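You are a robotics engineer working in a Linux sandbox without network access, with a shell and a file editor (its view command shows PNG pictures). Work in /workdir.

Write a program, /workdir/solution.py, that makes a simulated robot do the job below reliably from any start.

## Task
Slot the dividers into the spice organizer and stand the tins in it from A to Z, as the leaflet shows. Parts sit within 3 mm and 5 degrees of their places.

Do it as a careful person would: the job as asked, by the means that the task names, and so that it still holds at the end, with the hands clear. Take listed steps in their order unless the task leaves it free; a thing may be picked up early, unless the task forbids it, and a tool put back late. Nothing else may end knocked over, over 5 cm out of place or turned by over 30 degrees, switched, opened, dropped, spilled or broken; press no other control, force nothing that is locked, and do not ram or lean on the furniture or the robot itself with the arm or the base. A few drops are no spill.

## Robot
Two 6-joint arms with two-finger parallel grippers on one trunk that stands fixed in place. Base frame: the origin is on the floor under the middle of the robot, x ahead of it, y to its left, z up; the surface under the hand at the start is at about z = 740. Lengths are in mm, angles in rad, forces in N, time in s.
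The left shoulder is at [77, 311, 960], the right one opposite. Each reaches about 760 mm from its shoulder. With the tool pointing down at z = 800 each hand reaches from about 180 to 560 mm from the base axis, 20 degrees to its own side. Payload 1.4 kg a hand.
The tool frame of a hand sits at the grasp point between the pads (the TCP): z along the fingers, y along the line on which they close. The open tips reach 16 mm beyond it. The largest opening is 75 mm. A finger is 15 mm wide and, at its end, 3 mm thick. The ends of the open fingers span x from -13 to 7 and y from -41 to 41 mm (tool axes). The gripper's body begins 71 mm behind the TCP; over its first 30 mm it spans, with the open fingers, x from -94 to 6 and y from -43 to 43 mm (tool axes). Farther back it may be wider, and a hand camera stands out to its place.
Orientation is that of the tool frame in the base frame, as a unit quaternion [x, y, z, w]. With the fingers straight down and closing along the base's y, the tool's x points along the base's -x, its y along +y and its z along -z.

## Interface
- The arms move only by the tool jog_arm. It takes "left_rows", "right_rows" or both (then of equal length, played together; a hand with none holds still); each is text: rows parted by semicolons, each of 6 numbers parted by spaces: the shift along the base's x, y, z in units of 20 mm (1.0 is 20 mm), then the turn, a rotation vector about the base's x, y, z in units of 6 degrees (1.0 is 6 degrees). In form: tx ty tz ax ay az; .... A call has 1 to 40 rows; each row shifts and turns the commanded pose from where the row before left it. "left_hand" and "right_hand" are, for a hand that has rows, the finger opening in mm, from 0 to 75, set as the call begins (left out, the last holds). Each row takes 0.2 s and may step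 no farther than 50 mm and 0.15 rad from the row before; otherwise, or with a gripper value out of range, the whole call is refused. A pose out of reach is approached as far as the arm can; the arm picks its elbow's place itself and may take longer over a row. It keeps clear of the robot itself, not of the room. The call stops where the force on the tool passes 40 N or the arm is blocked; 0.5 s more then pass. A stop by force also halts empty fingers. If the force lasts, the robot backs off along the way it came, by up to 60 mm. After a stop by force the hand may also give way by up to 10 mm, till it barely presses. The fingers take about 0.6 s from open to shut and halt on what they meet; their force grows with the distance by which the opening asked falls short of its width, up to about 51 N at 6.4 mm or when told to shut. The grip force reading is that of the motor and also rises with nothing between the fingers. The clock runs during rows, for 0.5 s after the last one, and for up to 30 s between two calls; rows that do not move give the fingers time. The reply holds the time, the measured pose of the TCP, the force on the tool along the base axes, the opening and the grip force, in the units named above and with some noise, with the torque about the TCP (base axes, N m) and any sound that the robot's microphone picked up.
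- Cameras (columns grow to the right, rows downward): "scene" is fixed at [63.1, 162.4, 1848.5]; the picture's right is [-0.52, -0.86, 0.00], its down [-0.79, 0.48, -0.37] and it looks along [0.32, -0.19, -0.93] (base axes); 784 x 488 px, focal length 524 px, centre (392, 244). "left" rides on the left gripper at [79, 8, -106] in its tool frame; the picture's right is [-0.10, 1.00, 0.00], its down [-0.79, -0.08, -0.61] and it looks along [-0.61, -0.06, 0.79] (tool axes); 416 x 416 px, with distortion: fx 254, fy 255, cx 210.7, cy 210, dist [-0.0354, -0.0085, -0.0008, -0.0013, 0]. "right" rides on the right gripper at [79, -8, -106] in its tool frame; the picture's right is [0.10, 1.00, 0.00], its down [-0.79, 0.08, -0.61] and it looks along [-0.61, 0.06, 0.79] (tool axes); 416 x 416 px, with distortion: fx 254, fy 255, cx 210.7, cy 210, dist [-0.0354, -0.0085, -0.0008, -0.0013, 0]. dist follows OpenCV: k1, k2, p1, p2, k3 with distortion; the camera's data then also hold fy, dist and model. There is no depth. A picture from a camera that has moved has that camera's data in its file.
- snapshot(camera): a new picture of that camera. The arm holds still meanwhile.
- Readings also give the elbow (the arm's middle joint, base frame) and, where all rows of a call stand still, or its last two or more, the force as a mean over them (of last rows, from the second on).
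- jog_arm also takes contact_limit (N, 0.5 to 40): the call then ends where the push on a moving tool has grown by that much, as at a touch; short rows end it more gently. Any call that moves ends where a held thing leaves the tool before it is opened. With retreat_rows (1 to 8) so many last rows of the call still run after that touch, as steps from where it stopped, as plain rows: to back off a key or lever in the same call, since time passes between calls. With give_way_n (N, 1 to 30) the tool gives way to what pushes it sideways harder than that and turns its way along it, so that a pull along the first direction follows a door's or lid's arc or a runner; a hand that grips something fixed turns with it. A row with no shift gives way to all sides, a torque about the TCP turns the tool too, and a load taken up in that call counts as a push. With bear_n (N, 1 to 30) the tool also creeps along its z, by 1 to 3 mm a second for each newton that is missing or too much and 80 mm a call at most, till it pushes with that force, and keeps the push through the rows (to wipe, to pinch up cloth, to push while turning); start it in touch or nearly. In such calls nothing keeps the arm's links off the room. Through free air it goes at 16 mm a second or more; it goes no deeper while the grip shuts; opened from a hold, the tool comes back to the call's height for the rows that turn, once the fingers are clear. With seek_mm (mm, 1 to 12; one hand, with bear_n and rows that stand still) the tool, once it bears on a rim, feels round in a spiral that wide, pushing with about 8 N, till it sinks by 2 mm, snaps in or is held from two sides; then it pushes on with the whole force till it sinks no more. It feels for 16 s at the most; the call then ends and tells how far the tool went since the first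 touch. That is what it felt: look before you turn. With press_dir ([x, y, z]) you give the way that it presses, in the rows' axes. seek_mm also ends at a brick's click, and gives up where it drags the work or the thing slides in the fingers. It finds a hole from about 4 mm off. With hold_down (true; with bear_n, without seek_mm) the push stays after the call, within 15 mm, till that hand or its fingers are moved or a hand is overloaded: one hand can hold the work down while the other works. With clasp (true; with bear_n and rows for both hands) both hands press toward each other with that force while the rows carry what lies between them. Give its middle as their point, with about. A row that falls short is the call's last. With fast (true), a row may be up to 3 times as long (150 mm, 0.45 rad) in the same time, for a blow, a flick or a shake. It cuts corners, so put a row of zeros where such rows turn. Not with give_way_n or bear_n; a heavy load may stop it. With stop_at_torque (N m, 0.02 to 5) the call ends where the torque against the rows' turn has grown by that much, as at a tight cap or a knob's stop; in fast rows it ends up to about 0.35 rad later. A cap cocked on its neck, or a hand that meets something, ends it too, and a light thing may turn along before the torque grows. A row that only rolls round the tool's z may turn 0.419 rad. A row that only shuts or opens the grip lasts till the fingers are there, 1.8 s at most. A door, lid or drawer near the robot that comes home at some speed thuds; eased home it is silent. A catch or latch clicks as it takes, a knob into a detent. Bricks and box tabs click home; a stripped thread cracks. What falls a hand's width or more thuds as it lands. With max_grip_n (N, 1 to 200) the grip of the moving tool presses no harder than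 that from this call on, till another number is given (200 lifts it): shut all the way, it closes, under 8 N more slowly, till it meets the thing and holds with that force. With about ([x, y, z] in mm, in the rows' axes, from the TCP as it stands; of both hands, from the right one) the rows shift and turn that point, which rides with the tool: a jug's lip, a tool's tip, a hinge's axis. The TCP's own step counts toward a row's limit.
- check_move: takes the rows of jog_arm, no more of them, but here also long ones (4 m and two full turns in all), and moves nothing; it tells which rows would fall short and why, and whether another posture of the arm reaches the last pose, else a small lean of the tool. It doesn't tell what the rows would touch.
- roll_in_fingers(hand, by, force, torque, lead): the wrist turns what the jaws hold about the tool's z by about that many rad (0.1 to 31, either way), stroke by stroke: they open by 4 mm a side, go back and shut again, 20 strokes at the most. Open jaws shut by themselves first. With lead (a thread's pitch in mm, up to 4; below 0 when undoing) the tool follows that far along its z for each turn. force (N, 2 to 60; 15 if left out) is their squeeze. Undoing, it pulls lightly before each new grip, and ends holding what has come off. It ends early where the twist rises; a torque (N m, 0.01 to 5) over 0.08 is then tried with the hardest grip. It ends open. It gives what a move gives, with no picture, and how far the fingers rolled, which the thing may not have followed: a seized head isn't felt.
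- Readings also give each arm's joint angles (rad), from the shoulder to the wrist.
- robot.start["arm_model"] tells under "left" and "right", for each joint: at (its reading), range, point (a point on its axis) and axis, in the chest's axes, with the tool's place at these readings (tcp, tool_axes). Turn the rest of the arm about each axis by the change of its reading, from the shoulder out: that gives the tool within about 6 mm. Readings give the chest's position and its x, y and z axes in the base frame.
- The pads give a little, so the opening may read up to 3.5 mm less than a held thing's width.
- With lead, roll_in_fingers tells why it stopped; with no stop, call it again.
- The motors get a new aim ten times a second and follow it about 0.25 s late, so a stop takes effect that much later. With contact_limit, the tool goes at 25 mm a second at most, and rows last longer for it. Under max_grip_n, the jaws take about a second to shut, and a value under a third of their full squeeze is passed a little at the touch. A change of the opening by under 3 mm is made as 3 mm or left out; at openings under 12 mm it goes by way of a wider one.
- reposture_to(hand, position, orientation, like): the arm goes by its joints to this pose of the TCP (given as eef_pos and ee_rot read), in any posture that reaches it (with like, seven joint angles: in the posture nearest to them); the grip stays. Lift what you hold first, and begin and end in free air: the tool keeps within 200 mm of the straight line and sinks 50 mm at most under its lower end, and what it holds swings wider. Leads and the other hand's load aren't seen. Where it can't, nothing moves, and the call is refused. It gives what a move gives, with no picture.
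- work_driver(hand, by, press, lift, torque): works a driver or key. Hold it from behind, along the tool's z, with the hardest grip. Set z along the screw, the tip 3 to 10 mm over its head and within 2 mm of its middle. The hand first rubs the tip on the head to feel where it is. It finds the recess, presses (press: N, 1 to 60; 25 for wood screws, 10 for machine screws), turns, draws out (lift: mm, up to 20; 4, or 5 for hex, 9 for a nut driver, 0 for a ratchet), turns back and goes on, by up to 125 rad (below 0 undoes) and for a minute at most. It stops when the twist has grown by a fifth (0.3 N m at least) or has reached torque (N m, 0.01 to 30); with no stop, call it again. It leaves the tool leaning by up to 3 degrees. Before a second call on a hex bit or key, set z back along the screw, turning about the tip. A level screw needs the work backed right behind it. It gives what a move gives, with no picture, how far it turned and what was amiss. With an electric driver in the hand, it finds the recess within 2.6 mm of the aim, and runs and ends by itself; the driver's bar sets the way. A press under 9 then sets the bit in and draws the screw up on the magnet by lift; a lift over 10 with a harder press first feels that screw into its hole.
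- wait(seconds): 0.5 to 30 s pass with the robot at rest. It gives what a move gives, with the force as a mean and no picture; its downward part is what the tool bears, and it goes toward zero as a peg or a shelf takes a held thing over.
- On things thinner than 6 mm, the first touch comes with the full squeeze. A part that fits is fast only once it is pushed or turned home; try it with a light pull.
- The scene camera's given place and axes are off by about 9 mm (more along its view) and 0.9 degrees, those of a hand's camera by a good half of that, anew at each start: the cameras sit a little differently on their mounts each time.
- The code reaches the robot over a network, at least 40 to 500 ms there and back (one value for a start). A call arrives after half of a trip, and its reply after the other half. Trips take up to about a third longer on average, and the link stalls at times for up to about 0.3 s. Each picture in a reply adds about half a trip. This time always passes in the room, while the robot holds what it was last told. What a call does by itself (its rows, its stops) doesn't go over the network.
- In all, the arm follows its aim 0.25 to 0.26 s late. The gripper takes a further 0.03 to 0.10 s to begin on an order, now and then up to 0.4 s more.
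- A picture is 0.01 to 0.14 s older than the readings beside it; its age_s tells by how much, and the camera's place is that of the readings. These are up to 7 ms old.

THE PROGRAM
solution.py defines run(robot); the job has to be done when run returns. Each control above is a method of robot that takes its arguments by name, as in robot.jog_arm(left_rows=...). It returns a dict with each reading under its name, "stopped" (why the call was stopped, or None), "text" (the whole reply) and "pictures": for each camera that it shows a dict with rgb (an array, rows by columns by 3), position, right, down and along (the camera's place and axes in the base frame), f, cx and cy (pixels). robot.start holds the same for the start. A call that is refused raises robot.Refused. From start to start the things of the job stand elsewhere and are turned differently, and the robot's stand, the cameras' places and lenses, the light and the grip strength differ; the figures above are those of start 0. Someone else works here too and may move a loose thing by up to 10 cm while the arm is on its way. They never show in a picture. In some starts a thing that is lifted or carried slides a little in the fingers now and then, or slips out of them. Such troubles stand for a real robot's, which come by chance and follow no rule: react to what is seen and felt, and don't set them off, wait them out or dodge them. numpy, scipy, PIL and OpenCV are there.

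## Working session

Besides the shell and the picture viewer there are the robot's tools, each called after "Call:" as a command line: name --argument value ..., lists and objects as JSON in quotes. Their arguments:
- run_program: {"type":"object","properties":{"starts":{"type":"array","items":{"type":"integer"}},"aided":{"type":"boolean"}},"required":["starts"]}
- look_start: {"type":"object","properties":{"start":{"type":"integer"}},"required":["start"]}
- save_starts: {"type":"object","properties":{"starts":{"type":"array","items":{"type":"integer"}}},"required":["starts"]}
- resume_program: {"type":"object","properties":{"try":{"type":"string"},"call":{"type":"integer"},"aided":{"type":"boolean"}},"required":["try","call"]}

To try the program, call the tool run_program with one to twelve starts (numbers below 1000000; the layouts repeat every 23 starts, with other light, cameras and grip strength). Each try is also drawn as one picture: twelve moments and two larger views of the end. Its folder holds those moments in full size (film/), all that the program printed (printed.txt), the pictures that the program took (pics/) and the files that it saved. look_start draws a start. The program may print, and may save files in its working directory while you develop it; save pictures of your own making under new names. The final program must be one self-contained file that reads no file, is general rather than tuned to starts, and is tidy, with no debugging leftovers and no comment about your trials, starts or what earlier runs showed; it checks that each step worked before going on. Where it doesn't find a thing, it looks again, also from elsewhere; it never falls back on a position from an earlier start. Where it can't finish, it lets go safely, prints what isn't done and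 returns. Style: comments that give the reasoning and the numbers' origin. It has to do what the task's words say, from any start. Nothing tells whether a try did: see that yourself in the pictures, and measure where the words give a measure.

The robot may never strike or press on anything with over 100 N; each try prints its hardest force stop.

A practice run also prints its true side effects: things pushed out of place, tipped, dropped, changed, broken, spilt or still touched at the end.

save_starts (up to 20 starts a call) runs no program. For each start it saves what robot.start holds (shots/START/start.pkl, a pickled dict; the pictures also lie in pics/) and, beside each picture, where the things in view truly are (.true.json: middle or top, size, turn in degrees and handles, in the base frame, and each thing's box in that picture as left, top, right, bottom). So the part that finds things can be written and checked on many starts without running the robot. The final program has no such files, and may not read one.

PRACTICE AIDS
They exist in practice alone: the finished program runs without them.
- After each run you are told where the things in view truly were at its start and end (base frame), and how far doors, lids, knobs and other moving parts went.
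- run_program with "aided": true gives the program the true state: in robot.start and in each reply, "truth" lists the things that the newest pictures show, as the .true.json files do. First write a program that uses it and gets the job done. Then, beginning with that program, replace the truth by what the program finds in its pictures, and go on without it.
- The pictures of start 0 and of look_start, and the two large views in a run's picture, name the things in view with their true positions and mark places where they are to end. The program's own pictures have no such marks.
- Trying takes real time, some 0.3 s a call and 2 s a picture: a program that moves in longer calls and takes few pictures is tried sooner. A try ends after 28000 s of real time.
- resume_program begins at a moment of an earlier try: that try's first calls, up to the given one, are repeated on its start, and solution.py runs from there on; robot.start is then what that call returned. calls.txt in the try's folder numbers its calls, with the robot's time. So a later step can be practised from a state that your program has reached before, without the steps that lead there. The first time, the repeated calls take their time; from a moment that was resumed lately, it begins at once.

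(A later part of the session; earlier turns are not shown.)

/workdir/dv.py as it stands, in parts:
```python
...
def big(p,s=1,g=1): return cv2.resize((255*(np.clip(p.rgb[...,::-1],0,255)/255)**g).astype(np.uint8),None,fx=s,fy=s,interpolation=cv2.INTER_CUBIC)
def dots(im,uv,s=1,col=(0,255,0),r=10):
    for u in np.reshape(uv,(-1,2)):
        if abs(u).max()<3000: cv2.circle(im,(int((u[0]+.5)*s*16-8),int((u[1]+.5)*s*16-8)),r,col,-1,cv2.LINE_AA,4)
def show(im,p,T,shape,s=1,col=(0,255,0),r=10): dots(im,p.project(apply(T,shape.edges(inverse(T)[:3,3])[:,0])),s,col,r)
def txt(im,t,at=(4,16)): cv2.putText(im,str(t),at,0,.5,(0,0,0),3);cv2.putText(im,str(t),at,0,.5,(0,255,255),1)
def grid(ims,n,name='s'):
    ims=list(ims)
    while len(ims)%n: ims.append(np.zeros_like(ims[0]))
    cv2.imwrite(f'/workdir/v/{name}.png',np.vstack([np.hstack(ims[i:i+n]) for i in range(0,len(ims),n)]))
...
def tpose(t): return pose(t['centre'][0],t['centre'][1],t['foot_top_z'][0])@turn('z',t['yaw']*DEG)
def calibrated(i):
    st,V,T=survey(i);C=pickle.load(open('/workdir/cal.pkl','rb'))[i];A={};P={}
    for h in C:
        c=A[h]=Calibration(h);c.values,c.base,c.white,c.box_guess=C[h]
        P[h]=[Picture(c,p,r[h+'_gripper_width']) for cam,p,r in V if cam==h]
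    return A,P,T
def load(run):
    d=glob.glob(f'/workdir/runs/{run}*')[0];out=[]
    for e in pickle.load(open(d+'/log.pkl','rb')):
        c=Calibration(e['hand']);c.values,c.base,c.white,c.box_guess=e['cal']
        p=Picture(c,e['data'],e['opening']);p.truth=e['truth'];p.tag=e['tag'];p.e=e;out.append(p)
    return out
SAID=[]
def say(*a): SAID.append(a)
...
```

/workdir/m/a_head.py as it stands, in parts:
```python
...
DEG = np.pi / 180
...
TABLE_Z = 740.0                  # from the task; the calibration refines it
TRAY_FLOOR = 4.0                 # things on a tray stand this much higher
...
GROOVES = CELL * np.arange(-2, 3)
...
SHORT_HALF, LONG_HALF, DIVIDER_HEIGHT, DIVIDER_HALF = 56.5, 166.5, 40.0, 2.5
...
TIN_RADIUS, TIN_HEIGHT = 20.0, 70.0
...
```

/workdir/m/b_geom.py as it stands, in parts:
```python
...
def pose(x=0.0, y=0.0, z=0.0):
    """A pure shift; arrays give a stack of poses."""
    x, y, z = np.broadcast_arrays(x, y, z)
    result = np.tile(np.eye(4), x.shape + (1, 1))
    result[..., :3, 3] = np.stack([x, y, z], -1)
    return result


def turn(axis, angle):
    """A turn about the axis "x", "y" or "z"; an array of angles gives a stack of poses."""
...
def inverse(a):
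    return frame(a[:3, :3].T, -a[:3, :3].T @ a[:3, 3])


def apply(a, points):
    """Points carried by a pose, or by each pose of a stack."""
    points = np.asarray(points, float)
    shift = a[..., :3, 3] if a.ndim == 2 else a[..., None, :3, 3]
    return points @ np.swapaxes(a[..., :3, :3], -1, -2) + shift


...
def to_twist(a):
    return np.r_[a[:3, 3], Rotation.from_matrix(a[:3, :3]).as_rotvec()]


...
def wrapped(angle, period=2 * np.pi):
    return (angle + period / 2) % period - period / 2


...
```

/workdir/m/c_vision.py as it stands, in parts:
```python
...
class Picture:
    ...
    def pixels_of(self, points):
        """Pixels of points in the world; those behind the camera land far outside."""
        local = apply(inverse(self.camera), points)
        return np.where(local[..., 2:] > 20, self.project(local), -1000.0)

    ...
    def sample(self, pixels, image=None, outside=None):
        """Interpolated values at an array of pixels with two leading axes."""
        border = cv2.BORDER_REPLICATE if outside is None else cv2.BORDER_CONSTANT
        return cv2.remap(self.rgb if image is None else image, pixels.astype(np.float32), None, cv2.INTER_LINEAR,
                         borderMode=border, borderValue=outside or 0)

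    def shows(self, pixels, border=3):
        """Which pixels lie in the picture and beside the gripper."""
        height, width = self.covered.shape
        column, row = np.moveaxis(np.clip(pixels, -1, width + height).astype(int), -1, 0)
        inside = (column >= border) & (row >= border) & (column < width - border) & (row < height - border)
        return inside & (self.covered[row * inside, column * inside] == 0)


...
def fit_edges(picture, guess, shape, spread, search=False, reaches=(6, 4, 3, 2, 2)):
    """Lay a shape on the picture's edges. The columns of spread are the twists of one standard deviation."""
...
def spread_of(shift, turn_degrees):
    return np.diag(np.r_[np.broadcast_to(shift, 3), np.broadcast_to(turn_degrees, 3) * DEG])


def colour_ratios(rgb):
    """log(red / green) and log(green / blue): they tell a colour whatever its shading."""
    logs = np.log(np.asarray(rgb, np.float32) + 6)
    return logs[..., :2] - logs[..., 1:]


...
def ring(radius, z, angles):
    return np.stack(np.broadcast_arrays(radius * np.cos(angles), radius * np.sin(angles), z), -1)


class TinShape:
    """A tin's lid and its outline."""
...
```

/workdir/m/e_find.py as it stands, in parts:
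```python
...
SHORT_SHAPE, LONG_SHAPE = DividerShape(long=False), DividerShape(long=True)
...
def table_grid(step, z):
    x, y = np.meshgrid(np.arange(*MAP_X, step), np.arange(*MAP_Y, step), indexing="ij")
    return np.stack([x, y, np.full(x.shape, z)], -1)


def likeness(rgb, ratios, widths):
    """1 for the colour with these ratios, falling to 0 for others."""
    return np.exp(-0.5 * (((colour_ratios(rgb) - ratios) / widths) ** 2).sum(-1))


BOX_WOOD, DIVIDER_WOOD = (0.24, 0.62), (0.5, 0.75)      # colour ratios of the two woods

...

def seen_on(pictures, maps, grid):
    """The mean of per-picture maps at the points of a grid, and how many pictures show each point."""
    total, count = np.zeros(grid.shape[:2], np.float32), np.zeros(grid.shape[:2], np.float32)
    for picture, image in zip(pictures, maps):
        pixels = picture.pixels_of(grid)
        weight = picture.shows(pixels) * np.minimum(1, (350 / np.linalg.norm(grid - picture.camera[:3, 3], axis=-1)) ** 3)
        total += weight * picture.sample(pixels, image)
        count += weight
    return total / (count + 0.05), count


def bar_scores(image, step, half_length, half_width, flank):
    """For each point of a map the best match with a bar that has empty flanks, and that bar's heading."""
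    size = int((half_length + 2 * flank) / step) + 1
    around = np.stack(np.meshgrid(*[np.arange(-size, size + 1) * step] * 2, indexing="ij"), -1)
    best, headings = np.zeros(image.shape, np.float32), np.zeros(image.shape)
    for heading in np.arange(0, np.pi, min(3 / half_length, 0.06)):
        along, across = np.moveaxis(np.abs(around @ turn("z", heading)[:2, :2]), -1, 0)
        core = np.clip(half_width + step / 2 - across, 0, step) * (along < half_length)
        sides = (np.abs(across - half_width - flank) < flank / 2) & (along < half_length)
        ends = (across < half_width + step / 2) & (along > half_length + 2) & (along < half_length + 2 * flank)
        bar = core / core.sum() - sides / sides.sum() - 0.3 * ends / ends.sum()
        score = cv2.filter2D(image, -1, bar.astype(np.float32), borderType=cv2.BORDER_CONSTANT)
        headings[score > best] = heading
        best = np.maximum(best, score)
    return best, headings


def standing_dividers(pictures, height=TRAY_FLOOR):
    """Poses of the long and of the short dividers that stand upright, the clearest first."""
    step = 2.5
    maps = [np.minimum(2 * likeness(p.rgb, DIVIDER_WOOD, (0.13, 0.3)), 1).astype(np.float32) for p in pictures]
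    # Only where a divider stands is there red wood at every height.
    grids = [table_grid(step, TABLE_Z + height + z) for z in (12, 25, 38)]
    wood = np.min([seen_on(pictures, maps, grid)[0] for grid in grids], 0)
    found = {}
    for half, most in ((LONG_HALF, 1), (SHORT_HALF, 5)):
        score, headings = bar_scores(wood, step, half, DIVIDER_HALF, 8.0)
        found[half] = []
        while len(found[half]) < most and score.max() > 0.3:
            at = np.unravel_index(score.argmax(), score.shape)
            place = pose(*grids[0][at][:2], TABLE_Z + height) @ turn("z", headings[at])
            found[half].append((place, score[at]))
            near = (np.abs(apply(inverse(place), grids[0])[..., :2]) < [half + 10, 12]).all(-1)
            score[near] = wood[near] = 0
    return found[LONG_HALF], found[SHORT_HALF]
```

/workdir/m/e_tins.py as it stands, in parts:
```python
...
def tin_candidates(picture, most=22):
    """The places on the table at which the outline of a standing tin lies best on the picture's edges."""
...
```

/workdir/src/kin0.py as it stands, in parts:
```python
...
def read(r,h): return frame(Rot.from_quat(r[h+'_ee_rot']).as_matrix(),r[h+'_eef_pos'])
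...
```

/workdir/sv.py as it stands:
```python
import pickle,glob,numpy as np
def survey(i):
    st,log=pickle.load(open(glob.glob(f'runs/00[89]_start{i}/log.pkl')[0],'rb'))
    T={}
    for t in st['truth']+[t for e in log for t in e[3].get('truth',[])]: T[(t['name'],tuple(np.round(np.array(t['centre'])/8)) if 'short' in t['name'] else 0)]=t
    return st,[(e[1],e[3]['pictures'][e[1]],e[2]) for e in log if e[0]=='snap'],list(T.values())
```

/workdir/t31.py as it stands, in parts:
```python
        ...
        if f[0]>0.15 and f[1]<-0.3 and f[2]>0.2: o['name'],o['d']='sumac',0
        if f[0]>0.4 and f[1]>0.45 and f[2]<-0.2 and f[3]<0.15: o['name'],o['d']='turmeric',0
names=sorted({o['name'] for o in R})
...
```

```bash
cd /workdir && cat >> m/e_tins.py <<'E'


# The tins from A to Z, as the leaflet lists them. For each lid: its two colour ratios, and the
# logarithm of how much lighter the print is than the lid, which tells white, grey and black apart.
SPICES = {"anise": (-0.38, -0.44, 0.6), "basil": (-0.43, 0.5, 0.76), "chili": (0.85, 0.06, 0.73),
          "dill": (-0.79, -0.02, 0.63), "fennel": (0.01, -0.01, -0.75), "ginger": (0.15, 1.15, -0.85),
          "mace": (0.38, -0.18, -0.9), "nutmeg": (0.33, 0.23, 1.0), "oregano": (-0.02, -0.04, 0.47),
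          "pepper": (-0.01, -0.05, 1.3), "sumac": (0.37, -0.63, 0.68), "turmeric": (0.53, 0.67, -0.55)}
LID = np.array([(x, y, TIN_HEIGHT) for x, y in product(np.arange(-16, 17, 1.6), repeat=2) if np.hypot(x, y) < 16])


def read_lid(picture, place):
    """For each spice, how well the lid of a tin at this place matches, from 0 to 1."""
    pixels = picture.pixels_of(apply(place, LID))[None]
    colours = picture.sample(pixels)[picture.shows(pixels)] + 6
    count = len(colours)
    if count < 0.6 * len(LID):
        return np.zeros(len(SPICES))
    # Most of a lid is plain. Sorted by brightness, the plain part lies at one end and the print at the other.
    colours = colours[np.argsort(colours.mean(1))]
    if colours[count // 20].mean() + colours[-count // 20].mean() < 2 * colours[count // 2].mean():
        colours = colours[::-1]
    plain, printed = colours[count // 10:count * 4 // 10].mean(0), colours[-count // 16:].mean(0)
    contrast = np.log(printed.mean() / plain.mean())
    mottle = np.log(colours[count * 4 // 10].mean() / colours[count // 20].mean()) / (contrast + 1e-6)
    known = np.array(list(SPICES.values()))
    # Glare and blur weaken a colour but keep its hue.
    ratios, strong = colour_ratios(plain - 6), np.linalg.norm(known[:, :2], axis=1)
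    fade = np.clip(known[:, :2] @ ratios / strong ** 2, 0.7, 1.2)
    misfit = (np.linalg.norm(ratios - fade[:, None] * known[:, :2], axis=1) / (0.05 + 0.09 * strong)) ** 2
    misfit += (np.log(np.maximum(contrast / known[:, 2], 0.01)) / 0.3) ** 2 + (mottle / 0.35) ** 2
    return (1 + misfit / 6) ** -3


@dataclass
class Sighting:
    pose: np.ndarray
    weight: float                # grows with how large the tin is in the pictures
    votes: np.ndarray            # for each spice


def sight_tins(picture):
    """All that looks like a standing tin in one picture."""
    found = []
    for guess in tin_candidates(picture):
        fit = fit_edges(picture, inverse(picture.camera) @ guess, TIN_SHAPE, spread_of((3, 3, 1.5), 0.2), reaches=(4, 2, 2))
        place = pose(*(picture.camera @ fit.pose)[:3, 3])
        clear = np.clip((fit.share - 0.18) / 0.25, 0, 1) * min(1, fit.support / 25)
        found.append(Sighting(place, (400 / np.linalg.norm(fit.pose[:3, 3])) ** 3, clear * read_lid(picture, place)))
    return found


def merged(pictures, sightings):
    """Join the sightings (a list for each picture) of one place; a picture that shows it without a tin counts against."""
    left = sorted(((s, k) for k, found in enumerate(sightings) for s in found), key=lambda e: -e[0].votes.max())
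    joined = []
    while left and left[0][0].votes.max() > 0.03:
        first = left[0][0].pose[:3, 3]
        group = {k: s for s, k in left[::-1] if np.linalg.norm(s.pose[:3, 3] - first) < 18}.values()
        left = [(s, k) for s, k in left if np.linalg.norm(s.pose[:3, 3] - first) > 1.6 * TIN_RADIUS]
        middle = np.average([s.pose[:3, 3] for s in group], 0, [s.weight * s.votes.max() + 1e-9 for s in group])
        lid = (middle + ring(TIN_RADIUS, TIN_HEIGHT, TinShape.ROUND))
        chances = sum((400 / np.linalg.norm(middle - p.camera[:3, 3])) ** 3 for p in pictures if p.shows(p.pixels_of(lid)).all())
        weight = sum(s.weight for s in group)
        joined.append(Sighting(pose(*middle), weight, sum(s.weight * s.votes for s in group) / (max(chances, weight) + 0.3)))
    return joined


def find_tins(pictures, names=tuple(SPICES), least=0.1):
    """The pose of each of these tins that the pictures show. No two spices can take the same tin."""
    sightings = merged(pictures, [sight_tins(picture) for picture in pictures])
    votes = np.reshape([s.votes for s in sightings], (-1, len(SPICES)))[:, [list(SPICES).index(name) for name in names]]
    return {names[name]: (sightings[at].pose, votes[at, name], np.sort(votes[:, name])[-2:][0], np.sort(sightings[at].votes)[-2])
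            for at, name in zip(*linear_sum_assignment(-votes)) if votes[at, name] > least}
E
cat > t32.py <<'E'
from dv import *
from multiprocessing import Pool
def one(i):
    A,P,T=calibrated(i);tins={t['name'][:-4]:t for t in T if 'tin' in t['name']}
    F=find_tins(P['left']+P['right'],least=0.0);s=''
    for n in SPICES:
        if n not in F: s+=f' {n}:MISSING';continue
        T_,v,o,o2=F[n];d=np.linalg.norm(T_[:2,3]-tins[n]['centre'][:2]) if n in tins else -1
        if d>6 or v<0.3 or o>0.4*v or o2>0.4*v: s+=f' {n}:d{d:.0f} v{v:.2f}/{o:.2f}/{o2:.2f}'
    return f'{i} {s}'
if __name__=='__main__': print('\n'.join(Pool(2).map(one,range(23,46))))
E
python3 t32.py
```

```text
23  anise:d14 v0.17/0.01/0.01 basil:d8 v0.32/0.05/0.01 nutmeg:d3 v0.27/0.01/0.03 oregano:d978 v0.02/0.02/0.00 pepper:d29 v0.11/0.05/0.01 sumac:d-1 v0.29/0.00/0.00 turmeric:d-1 v0.14/0.02/0.01
24  oregano:d2 v0.21/0.05/0.01
25 
26 
27  ginger:d7 v0.49/0.04/0.00
28  fennel:d2 v0.48/0.34/0.04
29  fennel:d1 v0.38/0.17/0.03 ginger:d21 v0.63/0.01/0.01 oregano:d4 v0.22/0.02/0.02 pepper:d18 v0.34/0.02/0.03 turmeric:d-1 v0.19/0.01/0.01
30  ginger:d7 v0.52/0.05/0.01
31 
32 
33  oregano:d3 v0.18/0.02/0.01
34  oregano:d5 v0.17/0.04/0.01 pepper:d1 v0.22/0.01/0.04
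35  oregano:d4 v0.20/0.03/0.01
36  nutmeg:d3 v0.26/0.06/0.03
37 
38 
39  anise:d10 v0.47/0.02/0.02
40 
41  fennel:d8 v0.15/0.07/0.01 nutmeg:d3 v0.17/0.05/0.03 sumac:d-1 v0.05/0.02/0.00 turmeric:d-1 v0.16/0.03/0.01
42 
43  fennel:d1 v0.45/0.31/0.04 nutmeg:d2 v0.26/0.07/0.02
44 
45  oregano:d3 v0.23/0.02/0.02
```

```bash
cd /workdir && cat > t33.py <<'E'
from dv import *
ims=[]
def crop(p,T,label):
    s=3;im=big(p,s);show(im,p,inverse(p.camera)@T,TIN_SHAPE,s);u=p.pixels_of(T[:3,3]+[0,0,40])
    im=cv2.getRectSubPix(im,(240,240),tuple(float(v) for v in u*s));txt(im,label);ims.append(im)
for i,n,k in ((28,'fennel',1),(43,'fennel',1),(41,'sumac',0),(41,'fennel',0),(23,'pepper',0),(34,'oregano',0)):
    A,P,T=calibrated(i);P=P['left']+P['right'];S=[sight_tins(p) for p in P];M=merged(P,S);j=list(SPICES).index(n)
    m=sorted(M,key=lambda m:-m.votes[j])[k];print(i,n,m.pose[:3,3],m.votes[j],{h:len(A[h].box_fits) for h in A})
    c=0
    for p,s in zip(P,S):
        if p.shows(p.pixels_of(m.pose[:3,3]+[0,0,70])) and c<5:
            near=[x for x in s if np.linalg.norm(x.pose[:3,3]-m.pose[:3,3])<18];c+=1
            crop(p,near[0].pose if near else m.pose,f'{i} {n} {near[0].votes[j]:.2f}' if near else 'none')
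    while len(ims)%5: ims.append(np.zeros_like(ims[0]))
grid(ims,5)
E
python3 t33.py
```

```text
28 fennel [ 694.73 -127.59  741.56] 0.3376868111460103 {'right': 0, 'left': 0}
43 fennel [ 877.64 -369.46  742.31] 0.305629286251901 {'right': 0, 'left': 0}
41 sumac [754.4   74.84 741.3 ] 0.0504846423532275 {'right': 0, 'left': 0}
41 fennel [ 727.84 -450.1   741.78] 0.14559091323964965 {'right': 0, 'left': 0}
23 pepper [693.78 271.   742.18] 0.11470966976825775 {'right': 0, 'left': 0}
34 oregano [374.2  312.55 741.95] 0.1698245573387362 {'right': 0, 'left': 0}
```

View /workdir/v/s.png

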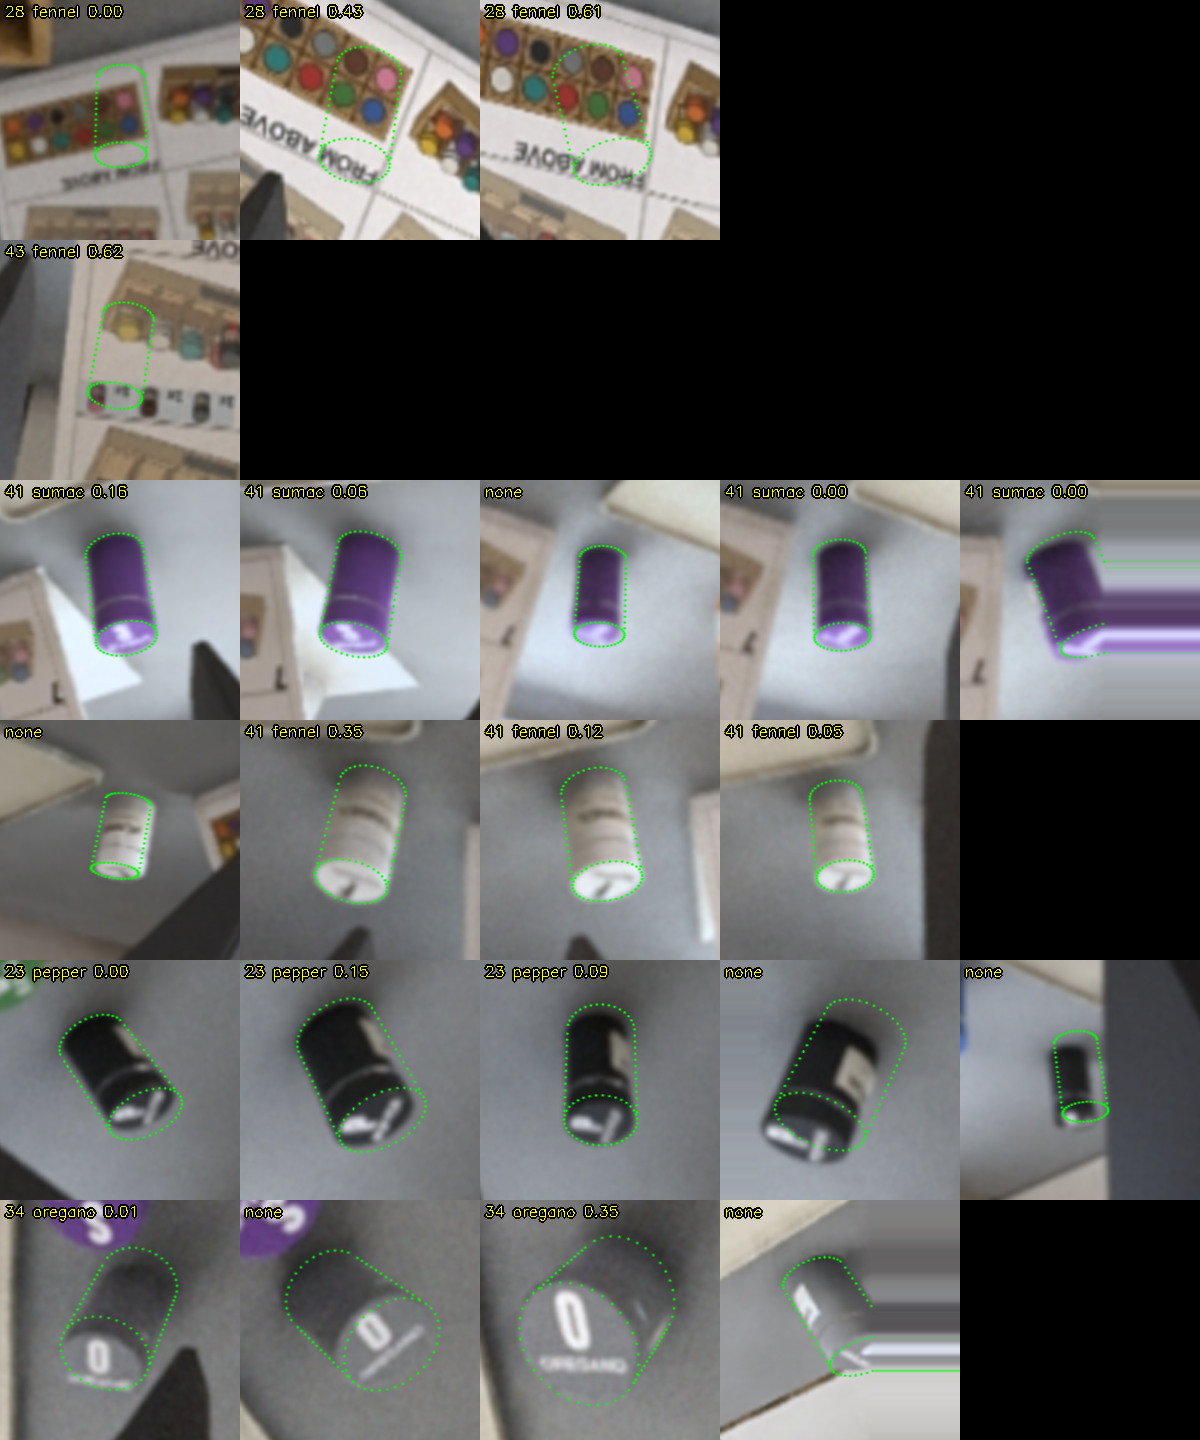

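```bash
cd /workdir && cat > t34.py <<'E'
from dv import *
ims=[]
for i in range(23,46,2):
    st,V,T=survey(i);p=[v[1] for v in V if v[0]=='scene'][0]
    R=np.transpose([p['right'],p['down'],p['along']]);x,y=np.meshgrid(np.arange(1150,150,-3.5),np.arange(700,-800,-3.5),indexing='ij')
    L=(np.stack([x,y,np.full(x.shape,740.)],-1)-p['position'])@R;u=L[...,:2]/L[...,2:]*p['f']+[p['cx'],p['cy']]
    im=cv2.remap(np.array(p['rgb'])[...,::-1].copy(),u.astype(np.float32),None,cv2.INTER_LINEAR);txt(im,i);ims.append(im)
grid(ims,3)
E
python3 t34.py
```

```text
(no output)
```

View /workdir/v/s.png

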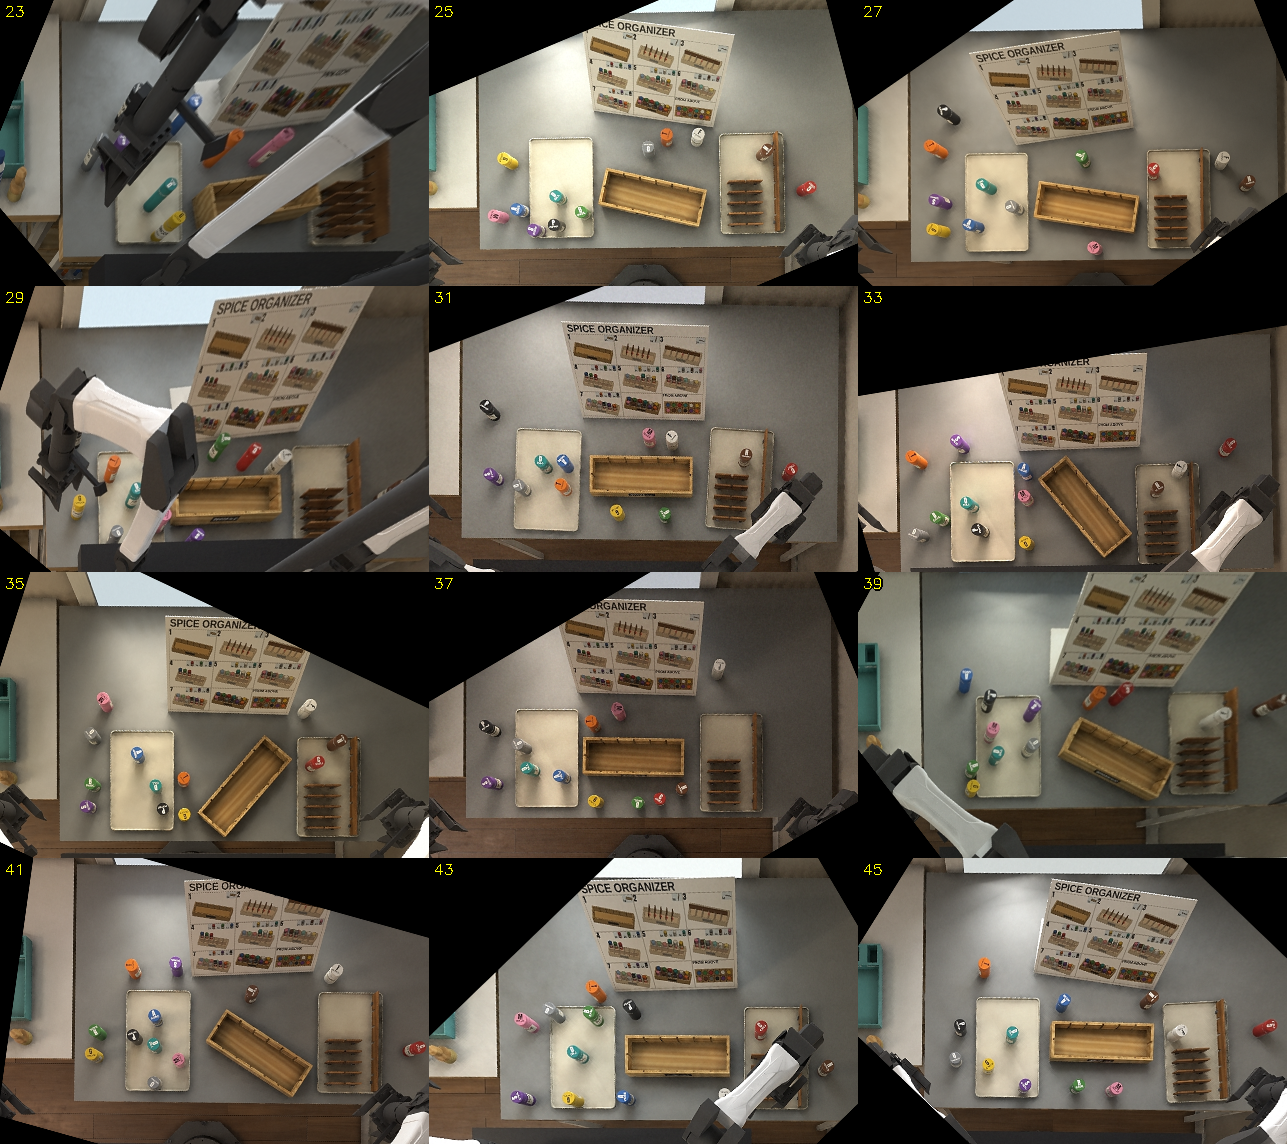

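```bash
cd /workdir && cat > t35.py <<'E'
from dv import *
from scipy.optimize import least_squares
A,P,T=calibrated(28);L,R=P['left'],P['right']
def pt(q,u,v):
    x,y,yaw,W,Ln,lean=q
    return apply(pose(x,y,741)@turn('z',yaw),[v*Ln*np.sin(lean),u*W/2,v*Ln*np.cos(lean)])
obs=[(L[3],-1,0,(81,168)),(L[3],1,0,(287,122)),(L[2],-1,0,(147,246)),(L[2],-1,1,(169,374)),(R[3],-1,0,(109,85)),(R[4],-1,0,(266,101)),(R[2],-1,0,(96,176)),(R[3],1,1,(243,321)),(R[4],-1,1,(233,298))]
r=least_squares(lambda q:np.concatenate([p.pixels_of(pt(q,u,v))-o for p,u,v,o in obs]),[640,-130,0,430,300,0.4],loss='soft_l1')
print(r.x,r.fun.reshape(-1,2).round(0).tolist())
ims=[]
for p in (L[2],L[3],L[4],R[2],R[3],R[4]):
    im=big(p);s=np.linspace(0,1,30)
    dots(im,p.pixels_of(np.array([pt(r.x,u,v) for k in s for u,v in ((2*k-1,0),(2*k-1,1),(-1,k),(1,k))])),r=16);ims.append(im)
grid(ims,3)
E
python3 t35.py
```

```text
[676.84 -33.81  -0.28 419.99 298.52   0.51] [[1.0, -2.0], [0.0, -1.0], [-0.0, -3.0], [-2.0, -3.0], [1.0, 0.0], [-1.0, 1.0], [-0.0, -1.0], [-1.0, -0.0], [0.0, 1.0]]
```

View /workdir/v/s.png

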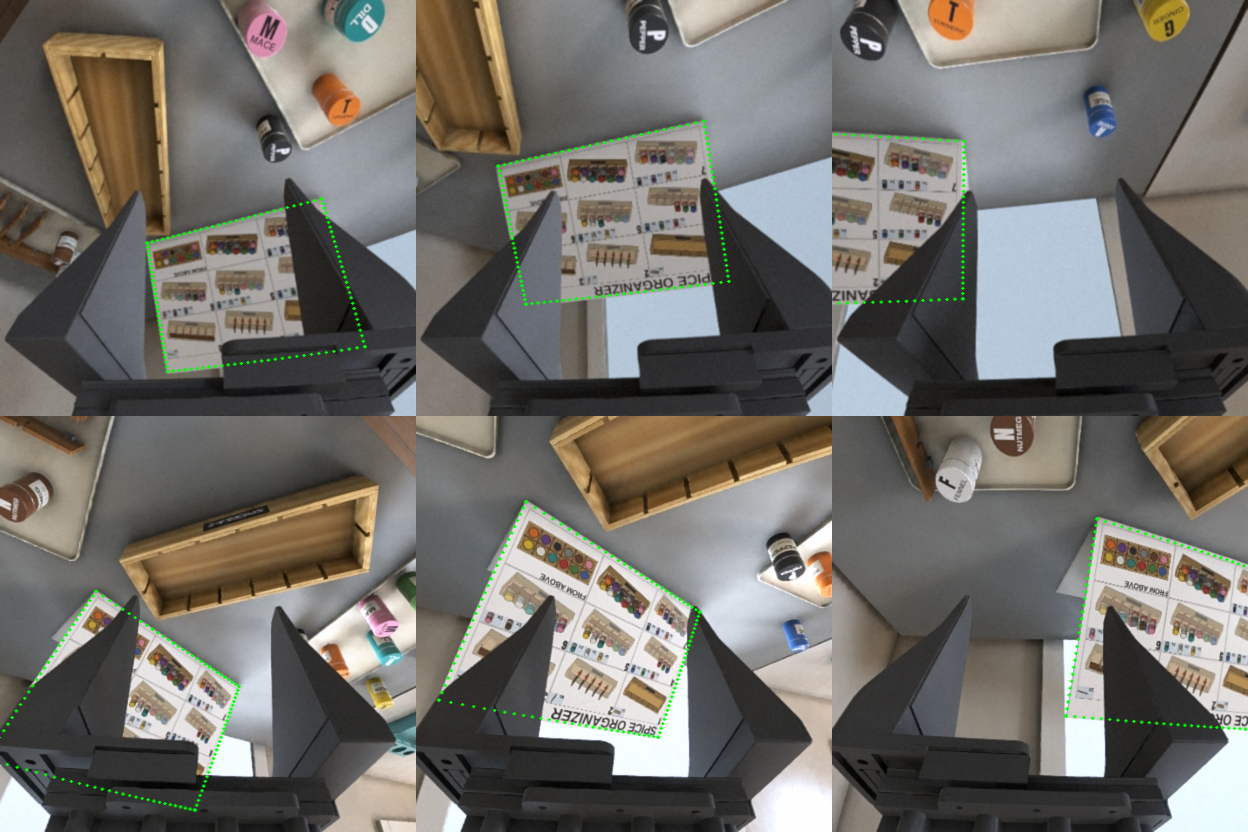

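```bash
cd /workdir && cat > t36.py <<'E'
from dv import *
R=pickle.load(open('cands.pkl','rb'));C={}
def F(p,T):
    u=p.pixels_of(apply(T,LID))[None];d=p.sample(u)[p.shows(u)]+6;n=len(d)
    if n<0.6*len(LID): return None
    d=d[np.argsort(d.mean(1))];top=d[-n//16:].mean()
    if d[n//20].mean()+d[-n//20].mean()<2*d[n//2].mean(): d=d[::-1]
    c=d[n//10:n*4//10].mean(0);l=d[-n//16:].mean(0)
    e=p.camera[:3,3]-T[:3,3];tw_=np.arctan2(e[1],e[0])
    u=p.pixels_of(apply(T,ring(20,np.array([48,57,60,63,66.])[:,None],tw_+np.linspace(-1,1,11))));s=p.sample(u)[p.shows(u)]
    if len(s)<15: return None
    m=np.median(s,0);dev=np.percentile(np.linalg.norm(np.log((s+6)/(m+6)),axis=1),60)
    return np.r_[colour_ratios(c-6),colour_ratios(m),np.log(l.mean()/c.mean()),np.log(top/(m.mean()+6)),dev,np.arctan2(np.hypot(*e[:2]),e[2]-70)/DEG]
for o in R:
    if o['share']<0.25: o['f']=None;continue
    if o['i'] not in C: C={o['i']:calibrated(o['i'])[1]}
    o['f']=f=F(C[o['i']][o['h']][o['k']],pose(*o['T'][:3,3]))
    if f is None: continue
    if o['d']>30 and o['share']>0.33:
        if f[2]>0.15 and f[3]<-0.3: o['name'],o['d']='sumac',0
        if f[2]>0.5 and f[3]>0.45 and f[4]<-0.2 and f[1]>0.3: o['name'],o['d']='turmeric',0
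names=sorted({o['name'] for o in R})
print('lid(2) side(2) print top/side dev angle')
for n in names+['false']:
    X=np.array([o['f'] for o in R if ((o['d']<7 and o['name']==n) if n!='false' else o['d']>30) and o['f'] is not None])
    print(f'{n:9s}',len(X),*[np.nanpercentile(X[:,:7],q,axis=0) for q in (3,50,97)],np.median(X[X[:,7]>50,:7],0) if 0 else '')
E
python3 t36.py
```

```text
lid(2) side(2) print top/side dev angle
anise     75 [-0.47 -0.51 -0.38 -0.46  0.33  0.81  0.1 ] [-0.38 -0.44 -0.25 -0.36  0.59  0.99  0.22] [-0.21 -0.33 -0.12 -0.23  0.74  1.27  0.39] 
basil     73 [-0.5   0.3  -0.44  0.34  0.51  0.96  0.12] [-0.43  0.49 -0.36  0.5   0.76  1.18  0.22] [-0.28  0.59 -0.22  0.6   0.88  1.48  0.4 ] 
chili     65 [ 0.61 -0.06  0.6   0.04  0.57  0.76  0.11] [0.85 0.06 0.92 0.11 0.72 1.09 0.25] [1.07 0.11 1.06 0.18 0.87 1.33 0.38] 
dill      79 [-0.94 -0.05 -0.65  0.01  0.42  0.73  0.1 ] [-0.79 -0.02 -0.49  0.04  0.62  0.92  0.22] [-0.54 -0.   -0.24  0.09  0.74  1.05  0.38] 
fennel    79 [-0.04 -0.05  0.02  0.02 -1.17  0.18  0.05] [ 0.01 -0.01  0.05  0.06 -0.68  0.4   0.17] [ 0.02  0.01  0.09  0.13 -0.38  0.65  0.36] 
ginger    52 [ 0.03  0.79  0.14  0.65 -1.24  0.2   0.2 ] [ 0.15  1.15  0.18  0.95 -0.79  0.38  0.28] [ 0.18  1.31  0.22  1.09 -0.46  0.67  0.48] 
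mace      76 [ 0.27 -0.19  0.34 -0.2  -1.29  0.14  0.06] [ 0.38 -0.18  0.45 -0.12 -0.82  0.42  0.17] [ 0.43 -0.15  0.51 -0.07 -0.51  0.76  0.51] 
nutmeg    73 [0.19 0.06 0.19 0.12 0.73 1.08 0.13] [0.33 0.23 0.34 0.28 0.98 1.3  0.26] [0.39 0.32 0.4  0.33 1.12 1.54 0.38] 
oregano   66 [-0.03 -0.08 -0.04 -0.05  0.3   0.65  0.05] [-0.02 -0.05  0.    0.    0.46  0.87  0.15] [ 0.   -0.02  0.05  0.05  0.56  1.14  0.4 ] 
pepper    38 [-0.06 -0.12  0.   -0.02  0.88  0.98  0.13] [-0.02 -0.06  0.04  0.06  1.27  1.53  0.26] [0.03 0.   0.08 0.11 1.49 1.65 0.45] 
sumac     47 [ 0.17 -0.69  0.2  -0.58  0.35  0.94  0.08] [ 0.36 -0.62  0.29 -0.48  0.66  1.07  0.21] [ 0.4  -0.41  0.35 -0.34  0.76  1.22  0.35] 
turmeric  85 [ 0.37  0.37  0.52  0.5  -0.78  0.1   0.14] [ 0.53  0.63  0.6   0.68 -0.47  0.44  0.26] [ 0.62  0.93  0.68  0.9  -0.24  0.7   0.52] 
false     1168 [-0.1  -0.05 -0.01 -0.02 -1.12 -0.32  0.02] [0.09 0.14 0.17 0.19 0.35 0.29 0.26] [0.43 0.61 0.42 0.57 1.21 1.34 0.75] 
```

```bash
cd /workdir && python3 - <<'E'
s=open('m/e_tins.py').read()
a=s.index('# The tins from A to Z');b=s.index('@dataclass\nclass Sighting')
s=s[:a]+'''# The tins from A to Z, as the leaflet lists them. For each: its two colour ratios, then the logarithms
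# of how much lighter the print is than the lid, and the lid's lightest part than the tin's side.
SPICES = {"anise": (-0.35, -0.44, 0.6, 1.0), "basil": (-0.42, 0.48, 0.76, 1.2), "chili": (0.88, 0.06, 0.73, 1.1),
          "dill": (-0.7, -0.02, 0.63, 0.9), "fennel": (0.01, -0.01, -0.75, 0.4), "ginger": (0.15, 1.05, -0.85, 0.4),
          "mace": (0.4, -0.18, -0.9, 0.4), "nutmeg": (0.32, 0.23, 1.0, 1.3), "oregano": (-0.02, -0.05, 0.47, 0.85),
          "pepper": (-0.01, -0.03, 1.3, 1.55), "sumac": (0.33, -0.6, 0.68, 1.1), "turmeric": (0.55, 0.65, -0.55, 0.45)}
LID = np.array([(x, y, TIN_HEIGHT) for x, y in product(np.arange(-16, 17, 1.6), repeat=2) if np.hypot(x, y) < 16])


def colours_at(picture, points):
    pixels = picture.pixels_of(np.reshape(points, (1, -1, 3)))
    return picture.sample(pixels)[picture.shows(pixels)]


def read_tin(picture, place):
    """For each spice, how well a tin at this place matches it, from 0 to 1."""
    known = np.array(list(SPICES.values()))

    def hue_misfit(ratios):
        """Glare and blur weaken a colour but keep its hue."""
        strong = np.linalg.norm(known[:, :2], axis=1)
        fade = np.clip(known[:, :2] @ ratios / strong ** 2, 0.65, 1.2)
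        return (np.linalg.norm(ratios - fade[:, None] * known[:, :2], axis=1) / (0.06 + 0.1 * strong)) ** 2

    lid = colours_at(picture, apply(place, LID))
    count = len(lid)
    if count < 0.6 * len(LID):
        return np.zeros(len(SPICES))
    # Most of a lid is plain. Sorted by brightness, the plain part lies at one end and the print at the other.
    lid = lid[np.argsort(lid.mean(1))]
    lightest = lid[-count // 16:].mean() + 6
    if lid[count // 20].mean() + lid[-count // 20].mean() < 2 * lid[count // 2].mean():
        lid = lid[::-1]
    plain = lid[count // 10:count * 4 // 10].mean(0)
    contrast = np.log((lid[-count // 16:].mean() + 6) / (plain.mean() + 6))
    misfit = hue_misfit(colour_ratios(plain)) + (np.log(np.maximum(contrast / known[:, 2], 0.1)) / 0.4) ** 2
    # Above its label the side is plain too; light from the room makes it a little warmer than the lid.
    eye = apply(inverse(place), picture.camera[:3, 3]) - [0, 0, TIN_HEIGHT]
    band = ring(TIN_RADIUS, np.array([48, 57, 60, 63, 66])[:, None], np.arctan2(eye[1], eye[0]) + np.linspace(-1, 1, 11))
    side = colours_at(picture, apply(place, band))
    if len(side) > 15 and np.hypot(*eye[:2]) > TIN_RADIUS + 0.25 * eye[2]:
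        side = np.median(side, 0)
        misfit += hue_misfit(colour_ratios(side) - [0.03, 0.06])
        misfit += ((np.log(lightest / (side.mean() + 6)) - known[:, 3]) / 0.22) ** 2
    else:
        misfit *= 1.5
    return (1 + misfit / 10) ** -3


'''+s[b:]
s=s.replace('read_lid(','read_tin(')
open('m/e_tins.py','w').write(s)
E
python3 t32.py
```

```text
23  anise:d12 v0.30/0.01/0.01 basil:d8 v0.32/0.10/0.02 oregano:d146 v0.01/0.01/0.00 pepper:d28 v0.11/0.00/0.02 turmeric:d-1 v0.29/0.01/0.02
24  oregano:d2 v0.18/0.07/0.02
25  anise:d4 v0.29/0.03/0.01 pepper:d0 v0.30/0.03/0.08
26 
27  ginger:d6 v0.65/0.04/0.01
28  mace:d6 v0.62/0.06/0.01
29  dill:d2 v0.44/0.19/0.01 ginger:d21 v0.70/0.01/0.01 oregano:d4 v0.25/0.02/0.06 pepper:d18 v0.30/0.06/0.04 turmeric:d-1 v0.22/0.04/0.01
30  ginger:d7 v0.55/0.05/0.01
31 
32 
33  oregano:d3 v0.18/0.08/0.02
34  oregano:d4 v0.18/0.03/0.02
35  basil:d3 v0.27/0.02/0.01 oregano:d4 v0.24/0.09/0.01
36 
37 
38  turmeric:d-1 v0.29/0.01/0.03
39  anise:d10 v0.58/0.04/0.02
40 
41  fennel:d8 v0.32/0.06/0.03 sumac:d-1 v0.18/0.02/0.00
42 
43  fennel:d1 v0.55/0.24/0.06 nutmeg:d2 v0.27/0.03/0.04
44 
45  mace:d2 v0.28/0.05/0.00 oregano:d3 v0.21/0.04/0.03
```

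```bash
cd /workdir && python3 - <<'E'
s=open('m/e_find.py').read()
a=s.index('def seen_on');b=s.index('def bar_scores');c=s.index('def standing_dividers')
s=s[:a]+'''def carved(pictures, maps, grid):
    """High where the maps of all pictures that show a point of the grid are high there."""
    total, count = np.zeros(grid.shape[:2], np.float32), np.zeros(grid.shape[:2], np.float32)
    for picture, image in zip(pictures, maps):
        pixels = picture.pixels_of(grid)
        weight = picture.shows(pixels) * (300 / np.linalg.norm(grid - picture.camera[:3, 3], axis=-1)) ** 4
        total += weight * np.log(picture.sample(pixels, image) + 0.1)
        count += weight
    return (np.exp(total / (count + 1e-6)) - 0.1) * (count > 0.05)


'''+s[b:c]+'''def find_dividers(pictures):
    """For the long and for the short shape, the poses of those that stand upright, the clearest first."""
    step, foot = 2.5, TABLE_Z + TRAY_FLOOR
    maps = [SHORT_SHAPE.likeness(picture.rgb).astype(np.float32) for picture in pictures]
    # Only where a divider stands is there red wood at every height.
    grids = [table_grid(step, foot + z) for z in (14, 26, 38)]
    wood = np.prod([carved(pictures, maps, grid) for grid in grids], 0) ** (1 / 2)
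    global WOOD;WOOD=wood.copy()
    found = {}
    for shape, most in ((LONG_SHAPE, 1), (SHORT_SHAPE, len(GROOVES))):
        score, headings = bar_scores(wood, step, shape.half[0], DIVIDER_HALF, 10.0)
        found[shape] = []
        while len(found[shape]) < most and score.max() > 0.1:
            at = np.unravel_index(score.argmax(), score.shape)
            found[shape].append(pose(*grids[0][at][:2], foot) @ turn("z", headings[at]))
            say(score[at])
            near = (np.abs(apply(inverse(found[shape][-1]), grids[0])[..., :2]) < shape.half + [15, 14]).all(-1)
            score[near] = wood[near] = 0
    return found
'''
s=s.replace('BOX_WOOD, DIVIDER_WOOD = (0.24, 0.62), (0.5, 0.75)      # colour ratios of the two woods','BOX_WOOD = (0.24, 0.62)      # its colour ratios')
s=s.replace('- 0.1) * (count > 0.05)','- 0.1).clip(0) * (count > 0.05)')
open('m/e_find.py','w').write(s)
E
cat > t37.py <<'E'
from dv import *
import dv
from multiprocessing import Pool
def one(i):
    A,P,T=calibrated(i);SAID.clear();t0=time.time();F=find_dividers(P['right']);s=f'{i} {time.time()-t0:.1f}s'
    im=cv2.cvtColor((np.clip(dv.WOOD[:220,40:260],0,1)*255).astype(np.uint8),cv2.COLOR_GRAY2BGR);k=0
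    for sh,n in ((LONG_SHAPE,'long'),(SHORT_SHAPE,'short')):
        for f in F[sh]:
            d=min([to_twist(inverse(tpose(t))@f) for t in T if n in t['name']],key=lambda d:np.linalg.norm(d[:2]))
            s+=f' [{d[0]:.0f} {d[1]:.0f} {wrapped(d[5],np.pi)/DEG:.0f} {SAID[k][0]:.2f}]';k+=1
    txt(im,i);return s,im
if __name__=='__main__':
    R=Pool(2).map(one,range(23,46));print('\n'.join(r[0] for r in R));grid([r[1] for r in R],6)
E
python3 t37.py
```

```text
23 2.2s [4 0 1 0.95] [2 3 1 0.92] [0 2 1 0.87] [0 1 1 0.79] [-2 -1 1 0.74] [0 2 1 0.71]
24 2.1s [-4 0 1 0.96] [-0 -2 1 0.92] [0 -2 1 0.86] [2 -3 1 0.75] [0 -5 1 0.71] [-0 -5 1 0.64]
25 2.1s [1 1 1 0.93] [1 2 1 0.86] [-0 0 1 0.83] [1 0 1 0.75] [-0 1 1 0.61] [-2 -0 1 0.59]
26 2.1s [-3 -1 1 0.89] [0 -4 0 0.82] [-1 -6 0 0.69] [-2 -4 0 0.55] [1 -3 0 0.55] [148 -224 -88 0.45]
27 2.1s [0 0 0 0.94] [2 2 1 0.81] [0 2 1 0.79] [0 0 1 0.69] [-2 -2 1 0.64] [0 -0 1 0.57]
28 2.2s [-5 -4 0 0.91] [3 -3 -1 0.86] [2 -4 -1 0.85] [3 -2 -1 0.81] [4 -3 -1 0.81] [2 -4 -1 0.81]
29 2.2s [0 0 0 0.94] [2 0 1 0.91] [2 2 1 0.88] [2 2 1 0.88] [0 -2 1 0.87] [0 -0 1 0.83]
30 2.2s [3 -1 1 0.90] [1 0 -1 0.97] [1 1 -1 0.93] [2 2 -1 0.91] [-1 0 -1 0.87] [-2 -1 -1 0.86]
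31 2.1s [-2 1 1 0.93] [1 -0 1 0.90] [2 -1 1 0.83] [-0 -0 1 0.79] [-2 -2 1 0.73] [0 -1 1 0.69]
32 2.1s [-1 0 -0 0.93] [0 -0 1 0.84] [0 0 1 0.80] [0 -2 1 0.79] [0 -1 1 0.78] [0 -2 1 0.75]
33 2.1s [-3 1 0 0.92] [-3 -2 0 0.95] [-2 -3 0 0.94] [-0 -1 0 0.93] [-1 -4 0 0.86] [-1 -3 0 0.83]
34 2.2s [-0 -0 0 0.84] [0 -0 1 0.96] [-0 0 1 0.94] [-0 -0 1 0.93] [-0 -1 1 0.92] [2 1 1 0.90]
35 2.2s [-1 0 0 0.96] [0 -2 -2 0.91] [0 -2 -2 0.86] [2 0 1 0.84] [2 -1 1 0.82] [0 -0 1 0.77]
36 2.2s [-0 -1 0 0.95] [3 2 1 0.92] [4 1 1 0.87] [2 1 1 0.83] [-2 -2 1 0.77] [3 1 1 0.75]
37 2.2s [1 0 0 0.90] [1 -0 1 0.85] [1 1 1 0.76] [0 -2 1 0.75] [1 0 1 0.71] [141 -213 -90 0.68]
38 2.1s [1 1 1 0.94] [4 3 1 0.89] [2 2 1 0.86] [3 4 1 0.84] [1 3 1 0.81] [-0 1 1 0.75]
39 2.1s [0 0 0 0.95] [0 0 1 0.89] [0 -1 1 0.78] [0 -2 1 0.77] [0 -2 1 0.66] [0 -0 1 0.63]
40 2.0s [-0 1 1 0.95] [1 -1 0 0.79] [0 -2 0 0.64] [-0 -3 0 0.58] [2 -0 0 0.47] [-356 143 -64 0.37]
41 2.1s [-4 0 0 0.93] [0 -2 -2 0.89] [0 -4 1 0.77] [0 -7 -2 0.75] [0 -4 1 0.67] [0 -6 1 0.66]
42 2.2s [0 0 0 0.83] [0 0 1 0.80] [0 -2 1 0.76] [0 -1 1 0.73] [130 -225 -90 0.65] [0 -2 1 0.62]
43 2.3s [0 0 0 0.93] [0 0 1 0.96] [0 0 1 0.94] [0 2 1 0.90] [0 -0 1 0.89] [0 -2 1 0.86]
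44 2.2s [-1 -2 0 0.83] [-2 -2 1 0.85] [-2 -2 1 0.76] [-0 -4 1 0.69] [134 -224 -90 0.68] [-484 -99 -14 0.61]
45 2.3s [-3 0 1 0.91] [2 -1 1 0.83] [1 -3 1 0.79] [1 -2 1 0.76] [0 -4 1 0.71] [1 -3 1 0.65]
```

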